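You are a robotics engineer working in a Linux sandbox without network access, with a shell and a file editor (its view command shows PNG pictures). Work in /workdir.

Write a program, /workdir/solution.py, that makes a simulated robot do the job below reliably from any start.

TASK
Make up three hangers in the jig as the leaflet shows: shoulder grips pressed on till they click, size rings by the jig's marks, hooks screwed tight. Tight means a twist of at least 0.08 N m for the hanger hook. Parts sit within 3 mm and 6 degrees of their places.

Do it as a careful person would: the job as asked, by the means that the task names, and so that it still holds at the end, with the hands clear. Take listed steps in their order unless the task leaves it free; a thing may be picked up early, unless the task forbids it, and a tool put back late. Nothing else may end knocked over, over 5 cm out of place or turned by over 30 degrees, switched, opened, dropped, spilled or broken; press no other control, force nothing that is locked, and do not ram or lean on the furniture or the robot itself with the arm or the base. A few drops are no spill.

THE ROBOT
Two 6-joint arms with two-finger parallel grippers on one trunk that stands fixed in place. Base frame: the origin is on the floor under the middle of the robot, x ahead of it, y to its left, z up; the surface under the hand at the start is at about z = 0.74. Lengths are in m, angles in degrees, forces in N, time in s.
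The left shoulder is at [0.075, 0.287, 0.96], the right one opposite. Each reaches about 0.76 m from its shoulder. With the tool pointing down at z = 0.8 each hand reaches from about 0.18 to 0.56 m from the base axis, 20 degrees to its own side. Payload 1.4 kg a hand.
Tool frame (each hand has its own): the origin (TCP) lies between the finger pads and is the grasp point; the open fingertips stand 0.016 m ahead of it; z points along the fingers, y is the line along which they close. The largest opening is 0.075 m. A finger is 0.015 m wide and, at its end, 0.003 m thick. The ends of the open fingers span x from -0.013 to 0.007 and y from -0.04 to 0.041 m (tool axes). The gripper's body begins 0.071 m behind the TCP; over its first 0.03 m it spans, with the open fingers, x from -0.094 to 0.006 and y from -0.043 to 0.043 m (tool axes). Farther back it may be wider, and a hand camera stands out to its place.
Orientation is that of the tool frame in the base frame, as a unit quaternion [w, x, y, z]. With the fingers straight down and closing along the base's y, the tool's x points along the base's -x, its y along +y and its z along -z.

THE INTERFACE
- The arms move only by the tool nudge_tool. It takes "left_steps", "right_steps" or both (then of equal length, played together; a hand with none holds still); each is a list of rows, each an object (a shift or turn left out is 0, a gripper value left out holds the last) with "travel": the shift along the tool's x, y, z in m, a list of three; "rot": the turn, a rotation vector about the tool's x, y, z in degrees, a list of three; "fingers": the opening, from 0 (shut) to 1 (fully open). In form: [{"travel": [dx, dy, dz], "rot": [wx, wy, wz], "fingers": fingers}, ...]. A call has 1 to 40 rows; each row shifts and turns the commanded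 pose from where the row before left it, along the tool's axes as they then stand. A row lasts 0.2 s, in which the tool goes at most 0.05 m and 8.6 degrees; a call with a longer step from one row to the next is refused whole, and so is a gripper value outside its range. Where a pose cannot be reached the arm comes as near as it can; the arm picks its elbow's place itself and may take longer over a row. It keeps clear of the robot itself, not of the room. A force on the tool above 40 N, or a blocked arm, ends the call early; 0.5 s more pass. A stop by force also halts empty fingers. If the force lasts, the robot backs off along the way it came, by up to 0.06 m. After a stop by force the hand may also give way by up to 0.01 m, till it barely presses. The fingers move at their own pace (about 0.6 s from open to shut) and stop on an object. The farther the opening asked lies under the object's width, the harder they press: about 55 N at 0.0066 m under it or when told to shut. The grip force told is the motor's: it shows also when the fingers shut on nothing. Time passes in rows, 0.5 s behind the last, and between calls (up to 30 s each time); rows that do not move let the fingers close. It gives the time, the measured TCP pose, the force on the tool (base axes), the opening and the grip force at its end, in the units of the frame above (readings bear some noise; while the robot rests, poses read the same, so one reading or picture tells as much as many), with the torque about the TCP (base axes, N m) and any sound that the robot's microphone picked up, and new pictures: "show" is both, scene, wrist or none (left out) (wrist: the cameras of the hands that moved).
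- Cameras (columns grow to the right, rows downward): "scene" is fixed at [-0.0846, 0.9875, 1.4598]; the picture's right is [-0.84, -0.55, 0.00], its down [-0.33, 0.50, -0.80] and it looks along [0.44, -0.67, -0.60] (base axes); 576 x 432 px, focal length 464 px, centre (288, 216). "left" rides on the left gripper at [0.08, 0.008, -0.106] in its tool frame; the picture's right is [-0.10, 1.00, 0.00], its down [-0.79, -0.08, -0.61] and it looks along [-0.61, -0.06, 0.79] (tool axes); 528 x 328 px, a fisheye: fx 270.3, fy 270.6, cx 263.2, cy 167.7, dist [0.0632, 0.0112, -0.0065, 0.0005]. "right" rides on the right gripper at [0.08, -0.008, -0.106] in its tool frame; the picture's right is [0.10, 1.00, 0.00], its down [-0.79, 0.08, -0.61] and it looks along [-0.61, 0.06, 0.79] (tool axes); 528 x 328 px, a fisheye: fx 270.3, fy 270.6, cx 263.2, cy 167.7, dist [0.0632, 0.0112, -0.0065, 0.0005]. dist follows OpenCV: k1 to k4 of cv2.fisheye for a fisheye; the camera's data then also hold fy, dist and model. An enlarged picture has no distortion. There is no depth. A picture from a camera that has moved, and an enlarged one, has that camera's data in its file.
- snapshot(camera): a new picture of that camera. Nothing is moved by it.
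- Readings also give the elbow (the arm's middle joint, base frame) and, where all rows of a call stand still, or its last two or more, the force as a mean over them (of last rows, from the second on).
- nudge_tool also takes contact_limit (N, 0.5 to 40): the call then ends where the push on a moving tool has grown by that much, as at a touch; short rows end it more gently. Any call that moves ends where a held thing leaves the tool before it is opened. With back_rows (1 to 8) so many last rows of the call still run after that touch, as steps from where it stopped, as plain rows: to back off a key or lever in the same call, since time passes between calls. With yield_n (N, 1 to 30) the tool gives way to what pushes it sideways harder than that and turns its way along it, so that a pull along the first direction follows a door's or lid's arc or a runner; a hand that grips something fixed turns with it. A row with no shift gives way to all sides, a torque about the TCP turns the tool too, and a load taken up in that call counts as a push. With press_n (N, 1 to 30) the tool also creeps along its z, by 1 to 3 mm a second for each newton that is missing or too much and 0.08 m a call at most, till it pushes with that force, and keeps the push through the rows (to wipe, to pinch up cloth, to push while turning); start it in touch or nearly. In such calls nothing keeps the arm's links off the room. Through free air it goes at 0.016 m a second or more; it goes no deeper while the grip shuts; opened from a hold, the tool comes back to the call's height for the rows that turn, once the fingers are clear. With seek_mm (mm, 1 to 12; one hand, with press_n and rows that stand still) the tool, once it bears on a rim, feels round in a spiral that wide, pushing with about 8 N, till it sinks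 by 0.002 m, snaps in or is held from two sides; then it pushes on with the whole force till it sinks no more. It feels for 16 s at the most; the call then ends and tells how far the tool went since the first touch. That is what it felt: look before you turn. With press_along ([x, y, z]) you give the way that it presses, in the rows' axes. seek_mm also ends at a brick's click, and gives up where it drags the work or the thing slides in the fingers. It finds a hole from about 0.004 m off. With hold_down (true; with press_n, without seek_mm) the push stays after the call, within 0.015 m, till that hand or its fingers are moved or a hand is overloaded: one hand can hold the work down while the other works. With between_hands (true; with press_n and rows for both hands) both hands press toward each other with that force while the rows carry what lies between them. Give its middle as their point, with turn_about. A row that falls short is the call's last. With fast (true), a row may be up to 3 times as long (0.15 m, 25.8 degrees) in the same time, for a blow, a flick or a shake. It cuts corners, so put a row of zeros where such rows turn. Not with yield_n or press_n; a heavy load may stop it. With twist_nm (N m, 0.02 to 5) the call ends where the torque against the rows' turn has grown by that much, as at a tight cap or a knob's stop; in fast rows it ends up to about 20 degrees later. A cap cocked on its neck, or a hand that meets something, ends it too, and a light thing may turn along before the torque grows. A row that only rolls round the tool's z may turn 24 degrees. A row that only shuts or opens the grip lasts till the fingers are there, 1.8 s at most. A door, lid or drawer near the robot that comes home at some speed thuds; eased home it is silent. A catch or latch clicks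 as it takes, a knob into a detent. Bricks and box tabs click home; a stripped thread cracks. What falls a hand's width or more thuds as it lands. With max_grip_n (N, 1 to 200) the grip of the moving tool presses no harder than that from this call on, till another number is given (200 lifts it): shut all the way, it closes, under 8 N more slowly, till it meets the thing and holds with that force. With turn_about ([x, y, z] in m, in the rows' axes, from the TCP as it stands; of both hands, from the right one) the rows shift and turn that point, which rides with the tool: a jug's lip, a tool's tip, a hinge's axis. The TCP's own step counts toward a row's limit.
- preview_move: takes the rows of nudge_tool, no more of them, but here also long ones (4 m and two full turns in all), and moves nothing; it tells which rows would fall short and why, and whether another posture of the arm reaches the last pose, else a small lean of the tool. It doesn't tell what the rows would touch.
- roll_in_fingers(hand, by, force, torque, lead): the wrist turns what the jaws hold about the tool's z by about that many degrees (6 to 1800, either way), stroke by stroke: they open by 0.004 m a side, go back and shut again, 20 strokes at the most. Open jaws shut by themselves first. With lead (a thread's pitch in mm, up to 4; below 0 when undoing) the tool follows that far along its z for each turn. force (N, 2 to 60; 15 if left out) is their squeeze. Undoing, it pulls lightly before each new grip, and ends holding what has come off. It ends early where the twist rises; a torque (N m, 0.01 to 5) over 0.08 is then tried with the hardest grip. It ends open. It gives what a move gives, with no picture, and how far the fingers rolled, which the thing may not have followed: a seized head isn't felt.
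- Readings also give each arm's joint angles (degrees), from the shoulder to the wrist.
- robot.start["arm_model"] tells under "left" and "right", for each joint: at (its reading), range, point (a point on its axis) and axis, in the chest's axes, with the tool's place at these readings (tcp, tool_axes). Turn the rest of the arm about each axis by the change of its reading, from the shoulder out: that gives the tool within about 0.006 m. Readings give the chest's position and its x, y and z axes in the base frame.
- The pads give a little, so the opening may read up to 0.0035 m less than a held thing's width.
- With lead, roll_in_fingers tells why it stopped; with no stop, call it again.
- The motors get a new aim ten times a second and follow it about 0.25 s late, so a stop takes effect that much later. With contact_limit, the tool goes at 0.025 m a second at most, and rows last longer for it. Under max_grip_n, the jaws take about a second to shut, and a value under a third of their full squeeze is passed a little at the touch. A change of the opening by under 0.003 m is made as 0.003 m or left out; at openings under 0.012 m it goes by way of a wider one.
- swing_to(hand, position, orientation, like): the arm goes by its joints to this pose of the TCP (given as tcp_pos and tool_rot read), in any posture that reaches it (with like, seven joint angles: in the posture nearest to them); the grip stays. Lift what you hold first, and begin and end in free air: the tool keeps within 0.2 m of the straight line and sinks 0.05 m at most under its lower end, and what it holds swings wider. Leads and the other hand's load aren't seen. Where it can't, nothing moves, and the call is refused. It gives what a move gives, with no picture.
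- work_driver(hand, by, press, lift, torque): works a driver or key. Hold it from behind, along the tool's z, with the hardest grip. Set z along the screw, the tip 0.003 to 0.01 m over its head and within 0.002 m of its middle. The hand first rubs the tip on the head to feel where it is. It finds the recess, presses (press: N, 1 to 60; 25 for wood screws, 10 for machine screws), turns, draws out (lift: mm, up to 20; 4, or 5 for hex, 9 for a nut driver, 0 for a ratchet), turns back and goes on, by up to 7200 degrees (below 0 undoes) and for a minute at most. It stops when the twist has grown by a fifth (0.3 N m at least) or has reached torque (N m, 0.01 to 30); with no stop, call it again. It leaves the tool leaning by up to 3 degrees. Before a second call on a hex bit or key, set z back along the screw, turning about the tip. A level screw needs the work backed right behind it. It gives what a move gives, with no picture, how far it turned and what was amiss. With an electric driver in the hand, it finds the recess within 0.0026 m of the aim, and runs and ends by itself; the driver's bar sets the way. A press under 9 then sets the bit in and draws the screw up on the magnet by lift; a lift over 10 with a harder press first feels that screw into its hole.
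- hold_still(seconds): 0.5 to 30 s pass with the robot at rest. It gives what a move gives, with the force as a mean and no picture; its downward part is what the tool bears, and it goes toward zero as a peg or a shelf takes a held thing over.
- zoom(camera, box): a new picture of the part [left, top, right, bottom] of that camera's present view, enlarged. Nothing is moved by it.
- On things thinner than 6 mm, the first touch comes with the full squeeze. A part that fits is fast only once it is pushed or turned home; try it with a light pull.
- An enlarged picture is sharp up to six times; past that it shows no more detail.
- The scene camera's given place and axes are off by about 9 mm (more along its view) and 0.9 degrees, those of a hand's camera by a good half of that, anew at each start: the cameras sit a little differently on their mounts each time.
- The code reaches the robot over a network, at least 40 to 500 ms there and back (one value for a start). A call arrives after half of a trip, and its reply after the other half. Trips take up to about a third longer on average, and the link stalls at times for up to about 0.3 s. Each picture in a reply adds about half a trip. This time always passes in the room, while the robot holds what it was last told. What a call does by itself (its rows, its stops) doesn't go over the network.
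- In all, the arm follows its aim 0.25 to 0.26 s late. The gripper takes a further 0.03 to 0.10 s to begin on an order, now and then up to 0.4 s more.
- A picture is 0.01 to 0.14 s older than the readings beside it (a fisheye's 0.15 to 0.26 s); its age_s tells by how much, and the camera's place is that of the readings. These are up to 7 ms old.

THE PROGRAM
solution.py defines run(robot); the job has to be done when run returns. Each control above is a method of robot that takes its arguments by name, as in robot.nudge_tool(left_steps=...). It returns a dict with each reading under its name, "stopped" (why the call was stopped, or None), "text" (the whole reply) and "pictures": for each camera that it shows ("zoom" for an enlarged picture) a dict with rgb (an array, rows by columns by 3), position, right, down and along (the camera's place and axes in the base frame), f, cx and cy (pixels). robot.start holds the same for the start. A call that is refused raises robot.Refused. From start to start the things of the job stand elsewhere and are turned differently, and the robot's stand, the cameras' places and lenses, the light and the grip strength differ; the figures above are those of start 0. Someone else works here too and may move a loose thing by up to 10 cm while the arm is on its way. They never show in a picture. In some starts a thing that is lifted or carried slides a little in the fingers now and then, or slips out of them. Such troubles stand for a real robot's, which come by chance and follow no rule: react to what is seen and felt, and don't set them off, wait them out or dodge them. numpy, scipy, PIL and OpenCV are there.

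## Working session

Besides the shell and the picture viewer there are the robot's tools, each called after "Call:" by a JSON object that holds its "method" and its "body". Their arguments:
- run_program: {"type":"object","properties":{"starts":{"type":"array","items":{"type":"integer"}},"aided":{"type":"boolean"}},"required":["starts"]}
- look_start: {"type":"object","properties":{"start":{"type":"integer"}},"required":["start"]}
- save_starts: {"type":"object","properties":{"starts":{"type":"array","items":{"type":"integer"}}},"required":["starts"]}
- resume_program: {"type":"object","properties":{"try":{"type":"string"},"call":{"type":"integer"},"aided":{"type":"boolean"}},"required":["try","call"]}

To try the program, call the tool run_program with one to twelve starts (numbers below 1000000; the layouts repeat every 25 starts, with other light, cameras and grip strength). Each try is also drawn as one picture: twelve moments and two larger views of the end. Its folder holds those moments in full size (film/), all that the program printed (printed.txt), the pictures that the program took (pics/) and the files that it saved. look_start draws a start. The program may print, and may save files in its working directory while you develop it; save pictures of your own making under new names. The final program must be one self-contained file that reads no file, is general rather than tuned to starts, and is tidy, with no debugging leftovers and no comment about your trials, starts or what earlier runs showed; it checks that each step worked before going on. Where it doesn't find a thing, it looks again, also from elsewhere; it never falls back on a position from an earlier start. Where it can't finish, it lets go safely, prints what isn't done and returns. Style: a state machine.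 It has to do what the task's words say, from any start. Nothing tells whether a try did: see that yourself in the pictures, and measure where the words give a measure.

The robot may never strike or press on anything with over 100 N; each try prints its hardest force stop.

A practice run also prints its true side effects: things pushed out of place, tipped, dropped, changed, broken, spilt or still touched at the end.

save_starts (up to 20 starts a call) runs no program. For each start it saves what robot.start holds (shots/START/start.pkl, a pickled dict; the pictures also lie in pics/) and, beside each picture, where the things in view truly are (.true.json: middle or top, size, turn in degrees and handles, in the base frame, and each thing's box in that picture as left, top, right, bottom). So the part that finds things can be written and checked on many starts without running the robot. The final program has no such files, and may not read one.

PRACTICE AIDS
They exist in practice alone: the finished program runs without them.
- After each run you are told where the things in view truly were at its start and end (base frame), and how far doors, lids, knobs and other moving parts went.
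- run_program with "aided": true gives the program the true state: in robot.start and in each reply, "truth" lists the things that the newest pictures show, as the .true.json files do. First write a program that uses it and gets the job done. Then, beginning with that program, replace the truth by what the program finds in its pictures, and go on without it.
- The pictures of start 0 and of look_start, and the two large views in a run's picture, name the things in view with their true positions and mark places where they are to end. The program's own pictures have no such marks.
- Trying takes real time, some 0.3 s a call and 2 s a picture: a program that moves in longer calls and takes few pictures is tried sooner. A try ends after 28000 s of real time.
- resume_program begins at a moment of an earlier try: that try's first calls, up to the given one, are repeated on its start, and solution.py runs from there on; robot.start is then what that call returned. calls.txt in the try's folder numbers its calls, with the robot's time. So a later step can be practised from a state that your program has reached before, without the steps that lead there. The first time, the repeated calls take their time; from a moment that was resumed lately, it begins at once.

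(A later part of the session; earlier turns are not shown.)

```bash
cd /workdir && ls && wc -l src/*
```

```text
build.py
dev
m.png
m2.png
pics
runs
shots
solution.py
src
src_old5
src_v1
start0
tab.py
   187 src/a_geometry.py
   341 src/b_vision.py
   126 src/c_parts.py
    82 src/d_calibration.py
   251 src/e_arm.py
   109 src/f_finding.py
   304 src/g_cell.py
   211 src/h_planning.py
   271 src/i_handling.py
   238 src/j_job.py
     4 src/z_run.py
  2124 total
```

```bash
cd /workdir && cat src/i_handling.py src/j_job.py
```

```text
# ---------------------------------------------------------------- taking and putting

def take(cell, arm, thing, grasp):
    """Comes down on a thing by sight, grips it and lifts it."""
    cell.park(cell.other(arm))
    arm.fingers(grasp.width + FINGER_ROOM)
    cell.travel(arm, arm.joints(backed(thing.pose @ grasp.pose, HOVER + 0.02 * (thing.kind == 'hook'))))
    for doubt, height in ((6, 14 * MM), (2, 5 * MM), (1, 0.0)):
        point = thing.middle if thing.kind == 'hook' else (thing.pose @ grasp.pose)[:3, 3]
        if not sight(cell, arm, thing, doubt, doubt, point):
            raise Trouble(f'the {thing.kind} is not where it was', thing)
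        arm.glide(backed(thing.pose @ grasp.pose, height))
        arm.relax()
    arm.settle(thing.pose @ grasp.pose, np.ones(6))
    off_centre = step_between(thing.pose @ grasp.pose, arm.tool)
    arm.fingers(0)
    arm.rest()
    NOTE('gripped', arm, thing, off_centre)
    if abs(arm.gap - grasp.width + 1.3 * MM) > min(3 * MM, grasp.width / 3):
        raise Trouble(f'the fingers did not get the {thing.kind}', thing)
    arm.load, arm.held_gap = thing, arm.gap
    arm.hold = inverse(grasp.pose @ from_step(off_centre * [1, 0, 1, 0, 1, 0]))
    arm.glide(raised(arm.tool, HOVER))
    arm.relax()
    sight_load(cell, arm)


def let_go(arm, room=FINGER_ROOM):
    """Opens the fingers and draws them clear."""
    arm.load = None
    arm.fingers(arm.gap + room)
    arm.glide(backed(arm.tool, HOVER), 0.25)
    arm.relax()


def hover_over(cell, arm, pose):
    """Brings the load to a centimetre over a pose, with looks at jig and load; tells whether the load was seen."""
    cell.park(cell.other(arm))
    for height in (28 * MM, 11 * MM):
        cell.travel(arm, arm.joints(raised(pose @ inverse(arm.hold), height)))
        register(cell, arm)
        seen = sight_load(cell, arm)
    return seen


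def put_down(cell, arm, spot):
    """Sets the load on the table."""
    thing = arm.load
    hover_over(cell, arm, spot.pose)
    tool, point = spot.pose @ inverse(arm.hold), carry(arm.hold, thing.shape.middle)
    arm.line_up(tool, np.array([2, 2, 1, 0.7, 0.7, 2]), point)
    arm.lower(point, carry(tool, point)[2] - 3 * MM)
    landed, thing.pose = thing.pose, spot.pose
    thing.slide_to(landed)
    let_go(arm)
    if not sight(cell, arm, thing, 3, 3, tool[:3, 3]):
        raise Trouble(f'the {thing.kind} did not stay where it was put', thing)


def eyes_on(cell, arm, point):
    """This arm, and the other one too if it can bring its camera to see a point from the side."""
    helper, own_ray = cell.other(arm), point - (arm.tool @ arm.camera)[:3, 3]
    if not cell.move_to_side_view(helper, point + np.array([[0, 0, 2], [0, 0, 8]]) * MM, own_ray):
        return [arm]
    register(cell, helper)
    return [arm, helper]


def height_over(thing, pose):
    """How high (mm) a thing stands over a pose; endless if it is beside it."""
    offset = carry(inverse(pose), thing.pose[:3, 3])
    return offset[2] / MM if np.linalg.norm(offset[:2]) < 3.5 * MM else np.inf


def is_seated(cell, arm, thing, spot):
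    """Whether the camera shows, from where it is, that a part sits all the way down in its spot."""
    pose = thing.pose
    try:
        turn = rz(heading(spot.pose[:3, :3].T @ pose[:3, 0]))
        home = sight_at_spot(cell, [arm], thing, spot, turn, (0.7, 0.7, 2, 1, 1, 5))
        NOTE('depth', thing, home)
        return height_over(thing, home) < 2.5
    except Trouble:
        return False
    finally:
        thing.pose = pose


def aim_load(cell, eyes, spot, height, tolerance):
    """Lines the load up by sight, so that lowering brings it to this height over its spot. Gives the spot as seen."""
    arm = eyes[0]
    for attempt in range(4):
        home = sight_at_spot(cell, eyes, arm.load, spot)
        goal, point = raised(home, height) @ inverse(arm.hold), arm.hold[:3, 3]
        NOTE('miss', arm, goal, point)
        if attempt == 3 or (attempt and (abs(arm.landing_miss(goal, point)) < 1.5 * tolerance).all()):
            return home
        arm.line_up(goal, tolerance, point)


def lower_in(cell, eyes, spot):
    """Lowers the load into its spot and tells whether it went in; if not, it is lifted out again."""
    arm, (stages, release, _) = eyes[0], FITTINGS[eyes[0].load.kind]
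    for touch, tolerance, depth in stages:
        home = aim_load(cell, eyes, spot, touch * MM, np.array(tolerance))
        arm.lower(arm.hold[:3, 3], home[2, 3] + depth * MM)
    for next_height in (depth - 2, stages[0][0] + 10):
        home = sight_at_spot(cell, eyes, arm.load, spot)
        NOTE('depth', arm.load, home)
        if height_over(arm.load, home) < (touch + release) / 2:
            return True
        arm.lower(arm.hold[:3, 3], home[2, 3] + next_height * MM)
    return False


def set_on(cell, arm, spot):
    """Sets the load on the thing that takes it, watched from two sides, and lets go."""
    thing = arm.load
    stages, release, room = FITTINGS[thing.kind]
    entry = raised(spot.pose, stages[0][0] * MM)
    if not hover_over(cell, arm, entry):
        raise Trouble(f'the {thing.kind} does not sit well in the fingers')
    eyes = eyes_on(cell, arm, entry[:3, 3] + [0, 0, 0.03 * (thing.kind == 'bar')])
    if not any(lower_in(cell, eyes, spot) for _ in range(3)):
        raise Trouble(f'the {thing.kind} does not go on')
    rest = rz(heading(spot.pose[:3, :3].T @ thing.pose[:3, 0])) @ shift(z=release * MM * (thing.kind != 'ring'))
    let_go(arm, room * MM)
    home = sight_at_spot(cell, eyes, thing, spot, rest, (1, 1, 3, 2, 2, 2))
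    NOTE('depth', thing, home)
    if height_over(thing, home) > rest[2, 3] / MM + 3:
        raise Trouble(f'the {thing.kind} did not stay in its spot')


# ---------------------------------------------------------------- pressing a grip on

CLICK_FORCE, MOST_DEFLECTION = 16.0, 8.2


def pressing_pose(top, azimuth, tilt, lean):
    """The tool pose, its lowest fingertip point and the force per newton downward that press on a grip's top."""
    tool, outward = aimed(azimuth, tilt), rz(azimuth)[:3, 0]
    tip = FINGER_TIP[carry(tool, FINGER_TIP)[:, 2].argmin()]
    return shift(*(top - outward * lean * 6 * MM - carry(tool, tip))) @ tool, tip, outward * lean - [0, 0, 1]


def plan_pressing(cell, grip, top):
    """The arm, and the arguments of `pressing_pose`, with which the soft joints give least."""
    choices, costs = [], []
    for arm, turn, tilt, lean in itertools.product(cell.arms, range(-60, 61, 20), range(-10, 61, 10), (0, 0.15, 0.3, 0.45)):
        way = heading(top - arm_base(arm.hand)) + turn, tilt, lean
        tool, tip, force = pressing_pose(top, *way)
        cost = tool_costs(arm, tool) + (lean / 0.5) ** 2 + (tilt / 60) ** 2 + 0.3 * arm.parked
        if np.isfinite(cost):
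            choices.append((arm, way, tool))
            costs.append(cost + (abs(arm.deflection(arm.joints(tool), force * CLICK_FORCE, tip)).max() / 7) ** 4)
    for arm, way, tool in [choices[k] for k in cheapest(np.array(costs) * cell.random.uniform(1, 1.1, len(costs)), 100)]:
        if hand_is_free(cell, arm, tool, 0.0, grip):
            return arm, way
    raise Trouble('no arm can press on the grip')


def press_home(cell, grip, spot):
    """Presses a grip that stands in its notch with the shut fingertips, harder and harder till it clicks."""
    top, standing = np.array([0, 0, GRIP_HEIGHT]), shift(z=FITTINGS['grip'].release * MM)
    arm, way = plan_pressing(cell, grip, carry(spot.pose @ standing, top))
    cell.park(cell.other(arm))
    arm.fingers(0)
    cell.travel(arm, arm.joints(raised(pressing_pose(carry(spot.pose @ standing, top), *way)[0], 25 * MM)))
    register(cell, arm)
    home = sight_at_spot(cell, [arm], grip, spot, standing, (1, 1, 2, 2, 2, 2))
    tool, tip, force = pressing_pose(carry(grip.pose, top), *way)
    arm.glide(raised(tool, 11 * MM))
    arm.line_up(tool, np.array([0.7, 1, 1, 3, 3, 3]), tip)
    arm.heard = ''
    arm.lower(tip, carry(tool, tip)[2] - 4 * MM)
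    for newtons in range(4, 32, 3):
        push = arm.deflection(arm.q, force * newtons, tip)
        if arm.heard or abs(push).max() > MOST_DEFLECTION:
            break
        arm.drive([arm.q + push], 0.5, dwell=2)
        NOTE('press', arm, newtons, push, carry(inverse(home) @ arm.tool, tip))
    arm.relax()
    for _ in range(3):
        if not arm.heard:
            arm.lean_on(force * 22, 5)
            NOTE('press', arm, 0, push, carry(inverse(home) @ arm.tool, tip))
    if not arm.synced:
        arm.sync(1.5)
    arm.glide(raised(arm.tool, HOVER))
    arm.relax()
    eyes = [arm] if arm.heard else eyes_on(cell, arm, carry(spot.pose, top))
    home = sight_at_spot(cell, eyes, grip, spot, shift(z=MM), (1, 1, 2, 2, 2, 2))
    NOTE('depth', grip, home)
    if height_over(grip, home) > (3.5 if arm.heard else 1.8):
        raise Trouble('the grip did not click home')


# ---------------------------------------------------------------- screwing a hook on

STROKE, SHORTEST_STROKE, MOST_STROKES = 180, 15, 16


def screwing_pose(apex, ahead, turn):
    """The tool pose with this way of the fingers that pinches the top of a loop which has this heading."""
    closing, pose = unit(np.cross(ahead, rz(turn)[:3, 0])), shift(*apex)
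    pose[:3, :3] = np.c_[np.cross(closing, ahead), closing, ahead]
    return pose @ shift(*-PAD)


def plan_screwing(cell, hook, apex):
    """The arm, the most upright way of its fingers, and the heading at which its strokes end."""
    choices, costs = [], []
    for arm, turn, tilt, end in itertools.product(cell.arms, range(-40, 41, 20), range(0, 66, 5), (70, 80, 90)):
        azimuth = heading(apex - arm_base(arm.hand)) + turn
        ahead, turns = aimed(azimuth, tilt)[:3, 2], azimuth + end + np.linspace(0, STROKE + SHORTEST_STROKE, 9)
        tools = np.array([screwing_pose(apex, ahead, turn) for turn in turns])
        choices.append((arm, ahead, turns[0], tools))
        costs.append(strain(arm.model.rough_joints(tools)).max() + (tilt / 35) ** 2)
    for arm, ahead, end, tools in [choices[k] for k in cheapest(np.array(costs), 60)]:
        if all(hand_is_free(cell, arm, tool, 24 * MM, hook) for tool in tools):
            return arm, ahead, end
    raise Trouble('no arm can turn the hook')


def screw_tight(cell, hook, spot):
    """Turns a hook that stands on its stud by half turns, till its resistance forces the pinching fingers apart."""
    axis = shift(*spot.pose[:3, 3])
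    spot, top = spot._replace(pose=axis), np.array([0, 0, LOOP_HEIGHT + LOOP_RADIUS])
    offset = shift(z=np.clip(hook.pose[2, 3] - axis[2, 3], 0, 4 * MM)) @ rz(heading(hook.pose[:3, 0]))
    arm, ahead, end = plan_screwing(cell, hook, carry(axis @ offset, top))
    back = ahead * (0.025 + LOOP_RADIUS * (1 + ahead[2]))

    def arc(point, first, last):
        return [arm.joints(screwing_pose(point, ahead, turn)) for turn in np.linspace(first, last, 2 + int(abs(last - first) / 10))]

    cell.park(cell.other(arm))
    arm.fingers(24 * MM)
    at, tight = end + STROKE / 2, False
    cell.travel(arm, arm.joints(screwing_pose(carry(axis @ offset, top) - back, ahead, at)))
    for _ in range(MOST_STROKES):
        register(cell, arm)
        home = sight_at_spot(cell, [arm], hook, spot, offset, (0.7, 0.7, 1.5, 1, 1, 15))
        NOTE('depth', hook, home)
        height, turn = height_over(hook, home), heading(hook.pose[:3, 0])
        if height > 8:
            raise Trouble('the hook is off its stud')
        if tight and height < 2.2:
            return
        offset = shift(z=np.clip(height, 0, 4) * MM) @ rz(turn)
        apex, start = carry(axis @ offset, top) - [0, 0, MM], end + SHORTEST_STROKE + (turn - end - SHORTEST_STROKE) % STROKE
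        arm.move(arc(apex - back, at, start))
        arm.glide(screwing_pose(apex, ahead, start))
        arm.settle(screwing_pose(apex, ahead, start), np.array([1, 1, 1.5, 2, 2, 2]), PAD, 5)
        arm.fingers(0, 14 / -ahead[2])
        arm.rest()
        for first, at in itertools.pairwise(np.linspace(start, end, 2 + int((start - end) / 24))):
            arm.move(arc(apex, first, at)[1:], 0.8, slack=9)
            NOTE('turned', arm, at - end)
            tight = arm.gap > 8 * MM
            if tight:
                break
        arm.relax()
        offset = offset @ rz(at - start + 15 * tight)
        arm.fingers(24 * MM)
        arm.glide(screwing_pose(apex - back, ahead, at))
        arm.move(arc(apex - back, at, end + STROKE / 2))
        arm.relax()
        at = end + STROKE / 2
    raise Trouble('the hook does not get tight')


# ---------------------------------------------------------------- the job

State = enum.Enum('State', 'WAKE LOCATE SURVEY READ_MARKS CHOOSE PICK DELIVER FASTEN INSPECT RECOVER GIVE_UP FINISH DONE')
# Per kind, in the leaflet's order: the height of its place over the bar's feet, its turns, and its places along a bar.
SEATS = {'bar': (0.0, (0, 180), [0.0]),
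         'grip': (GRIP_SEAT, (0, 180), [NOTCH_MIDDLE, -NOTCH_MIDDLE]),
         'ring': (BAR_HEIGHT, range(0, 360, 20), [0.0]),
         'hook': (STUD_HEIGHT - THREAD_DEPTH, range(0, 360, 15), [0.0])}
JIG_LOOKOUTS = [(0.49, 0.2), (0.42, 0.25), (0.6, 0.15), (0.52, -0.1), (0.52, 0.45)]
OVERVIEWS = [(-0.05, -0.38), (-0.14, -0.12), (-0.05, 0.38), (-0.15, 0.1), (0.08, -0.3), (-0.15, -0.5), (-0.15, 0.3),
             (0.08, 0.5), (0.08, -0.52), (0.08, 0.28), (-0.15, 0.55), (0.1, 0.0)]
MOST_SETBACKS, MOST_INSPECTIONS = 12, 2


class Place:
    """Where one part of a hanger is to end, and how far that has got."""

    def __init__(self, kind, slot, along):
        self.kind, self.slot, self.along, self.thing, self.done = kind, slot, along, None, False

    def __str__(self):
        side = f'{"left" if self.along > 0 else "right"} ' if self.along else ''
        return f'the {side}{self.kind} of the {("near", "middle", "far")[self.slot]} hanger'


class Job:
    """The state machine: each state is a method that does its work and returns the next state."""

    def __init__(self, robot):
        self.cell, self.marks, self.tied = Cell(robot), None, []
        self.places = [Place(kind, slot, along) for kind in SEATS for slot in (2, 1, 0) for along in SEATS[kind][2]]
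        self.transfer, self.failed, self.last_seen = None, [], []
        self.setbacks, self.inspections = 0, 0

    def work(self, state):
        while state is not State.DONE:
            NOTE('state', self, state)
            try:
                state = getattr(self, state.name.lower())()
            except (Trouble, self.cell.robot.Refused) as trouble:
                state = self.after_trouble(state, trouble)

    def after_trouble(self, state, trouble):
        print(f'{state.name}: {trouble}')
        self.setbacks += 1
        self.failed += [self.transfer] * (state in (State.PICK, State.DELIVER))
        self.forget(getattr(trouble, 'lost', None))
        if state in (State.GIVE_UP, State.FINISH):
            return State.FINISH if state is State.GIVE_UP else State.DONE
        return State.RECOVER if self.setbacks < MOST_SETBACKS else State.GIVE_UP

    def forget(self, lost):
        """Drops a thing from what is known; a hook missing from the holder puts all of the holder in doubt."""
        if lost is None:
            return
        gone = [lost]
        for holder in self.cell.of_kind('holder'):
            hooks = [hook_at(self.cell, holder.pose @ shift(peg, 0, HOLDER_HEIGHT)) for peg in PEGS]
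            gone += [holder, *hooks] * (lost in hooks)
        self.cell.things = [thing for thing in self.cell.things if thing not in gone]
        self.last_seen = [lost.middle[:2]]
        for place in self.places:
            if place.thing is lost:
                place.thing, place.done = None, False

    @property
    def place(self):
        """The place that is being worked on."""
        return next((place for place in self.places if not place.done), None)

    def spots(self, place):
        height, turns, _ = SEATS[place.kind]
        pose = self.cell.jig.pose @ shift(SLOTS[place.slot], place.along, REST_HEIGHT + height)
        bar = next(other.thing for other in self.places if other.slot == place.slot)
        return [Spot(pose @ rz(turn), self.cell.jig if place.kind == 'bar' else bar, 0.0) for turn in turns]

    def spot_taken(self, place):
        return min(self.spots(place), key=lambda spot: angle_between(spot.pose[:3, 0], place.thing.pose[:3, 0]))

    def missing(self):
        return [kind for kind in ('holder', *SEATS) if lacks(self.cell, kind)]

    def wake(self):
        """Finds each camera's place on its hand, and takes the arms out of the way."""
        for arm in self.cell.arms:
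            arm.sync()
            found = arm.find_camera(arm.lens)
            arm.move([PARKED])
            arm.relax()
            if not (found or arm.find_camera(arm.look())):
                print(f'the {arm.hand} camera does not show its fingers well')
        return State.CHOOSE

    def locate(self):
        """Finds the jig with each arm's camera."""
        cell = self.cell
        for arm in [arm for arm in cell.arms if arm not in self.tied]:
            points = ([cell.jig.middle[:2]] if cell.jig else []) + JIG_LOOKOUTS
            if not any(cell.move_to_vantage(arm, np.r_[point, TABLE], 0.44, 30) and look_for_jig(cell, arm)
                       for point in points):
                raise Trouble(f'the {arm.hand} camera does not find the jig')
            self.tied.append(arm)
        return State.CHOOSE

    def survey(self):
        """Looks over the table from one place after another, till all parts are known."""
        cell = self.cell
        for point in self.last_seen + [cell.jig.middle[:2] + offset for offset in OVERVIEWS]:
            point = np.r_[point + cell.random.normal(0, 0.01 * self.setbacks, 2), TABLE]
            if set(self.missing()) <= {'hook'}:
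                break
            arm = next((arm for arm in cell.by_nearness(point) if cell.move_to_vantage(arm, point, 0.34, 15)), None)
            if arm:
                register(cell, arm)
                look_for_parts(cell, arm)
        for holder, turn in itertools.product(cell.of_kind('holder'), (0, 45, -45)):
            for arm in cell.by_nearness(holder.middle):
                if lacks(cell, 'hook') and cell.move_to_vantage(arm, holder.middle + [0, 0, 0.04], 0.26, 50, turn):
                    sight(cell, arm, holder, 3, 3)
                    look_for_hooks(cell, arm, holder)
        if self.missing():
            raise Trouble(f'not all are found: {", ".join(self.missing())}')
        return State.CHOOSE

    def read_marks(self):
        """Reads which colour the jig marks for each slot; the close looks also tie both arms to the jig."""
        cell, patches = self.cell, collections.defaultdict(list)
        for arm, look in itertools.product(cell.arms, ((0.3, 55, 25), (0.27, 20, -25), (0.25, 65, -15))):
            if cell.move_to_vantage(arm, cell.jig.middle, *look) and register(cell, arm):
                for colour, places in mark_patches(arm.look(cell.jig.middle, 0.13), cell.screens(), cell.jig).items():
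                    patches[colour] += places.tolist()
        NOTE('marks', patches)
        across = {colour: np.median(places) for colour, places in patches.items() if len(places) > 100}
        if len(across) < len(SLOTS) or np.diff(sorted(across.values())).min() < 0.04:
            raise Trouble('the marks of the jig are not clear')
        self.marks = sorted(across, key=across.get)
        return State.CHOOSE

    def choose(self):
        """Decides what comes next, by what is known and what is done."""
        cell, place = self.cell, self.place
        if len(self.tied) < len(cell.arms):
            return State.LOCATE
        if any(arm.load for arm in cell.arms):
            return State.DELIVER
        if self.missing():
            return State.SURVEY
        if self.marks is None:
            return State.READ_MARKS
        if place is None:
            return State.INSPECT
        place.thing = place.thing or (hook_at(cell, self.spots(place)[0].pose) if place.kind == 'hook' else None)
        if place.thing:
            return State.FASTEN
        loose = [thing for thing in cell.of_kind(place.kind) if all(other.thing is not thing for other in self.places)
                 and (place.kind != 'ring' or thing.colour == self.marks[place.slot])]
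        self.transfer = next_transfer(cell, loose, self.spots(place), self.failed)
        return State.PICK

    def pick(self):
        take(self.cell, self.transfer.arm, self.transfer.thing, self.transfer.grasp)
        return State.DELIVER

    def deliver(self):
        """Brings the load to its place, or to where it waits for another grasp."""
        cell, (thing, arm, _, stop, final) = self.cell, self.transfer
        hopeless = sum(old is self.transfer for old in self.failed) >= 2
        spot = None if hopeless else spot_for_load(cell, arm, self.spots(self.place) if final else [stop])
        if spot and final:
            set_on(cell, arm, spot)
            self.place.thing = thing
            return State.FASTEN
        self.lay_down(arm, spot)
        self.failed, self.setbacks = [old for old in self.failed if old.thing is not thing], self.setbacks + 1
        return State.CHOOSE if self.setbacks < MOST_SETBACKS else State.GIVE_UP

    def lay_down(self, arm, spot=None, searches=(waiting_spots, spots_as_held)):
        for search in searches:
            spot = spot or spot_for_load(self.cell, arm, search(self.cell, arm.load))
        if spot is None:
            raise Trouble(f'there is no spot for the {arm.load.kind}')
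        (set_on if spot.anchor else put_down)(self.cell, arm, spot)

    def fasten(self):
        """Presses a grip home or screws a hook tight; bars and rings are done once they sit."""
        place, spot = self.place, self.spot_taken(self.place)
        if place.kind == 'hook':
            screw_tight(self.cell, place.thing, spot)
        else:
            if place.kind == 'grip':
                press_home(self.cell, place.thing, spot)
            place.thing.pose = spot.pose
        place.done, self.setbacks = True, 0
        return State.CHOOSE

    def inspect(self):
        """Looks the hangers over from several sides; a part that is not seen in its place is taken up again."""
        cell, unseen, middle = self.cell, self.places, self.cell.jig.middle + [0, 0, 0.06]
        for arm, look in itertools.product(cell.by_nearness(middle), ((0.3, 35, 0), (0.3, 40, 45), (0.3, 40, -45))):
            if unseen and cell.move_to_vantage(arm, middle, *look) and register(cell, arm):
                unseen = [place for place in unseen if not is_seated(cell, arm, place.thing, self.spot_taken(place))]
        self.inspections += 1
        for place in unseen:
            print(f'INSPECT: {place} is not seen in its place')
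            place.done = False
            self.forget(place.thing if place.kind in ('bar', 'ring') else None)
        return State.CHOOSE if unseen and self.inspections < MOST_INSPECTIONS else State.FINISH

    def recover(self):
        """Gets the hands out of touch, whatever they were doing."""
        for arm in self.cell.arms:
            arm.rest()
            if not arm.synced:
                arm.sync()
            if not arm.parked:
                if not arm.load:
                    arm.fingers(arm.gap + 10 * MM)
                arm.move([lifted(arm, arm.q, HOVER)], 0.3)
                arm.relax()
        return State.CHOOSE

    def give_up(self):
        """Lets go safely of what the hands hold."""
        self.recover()
        for arm in self.cell.arms:
            if arm.load:
                self.lay_down(arm, searches=[spots_as_held])
        return State.FINISH

    def finish(self):
        """Tells what is not done, and takes the hands away."""
        undone = [str(place) for place in self.places if not place.done]
        print('Not done: ' + ', '.join(undone) if undone else 'All three hangers are made up.')
        for arm in self.cell.arms:
            self.cell.park(arm)
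        return State.DONE
```

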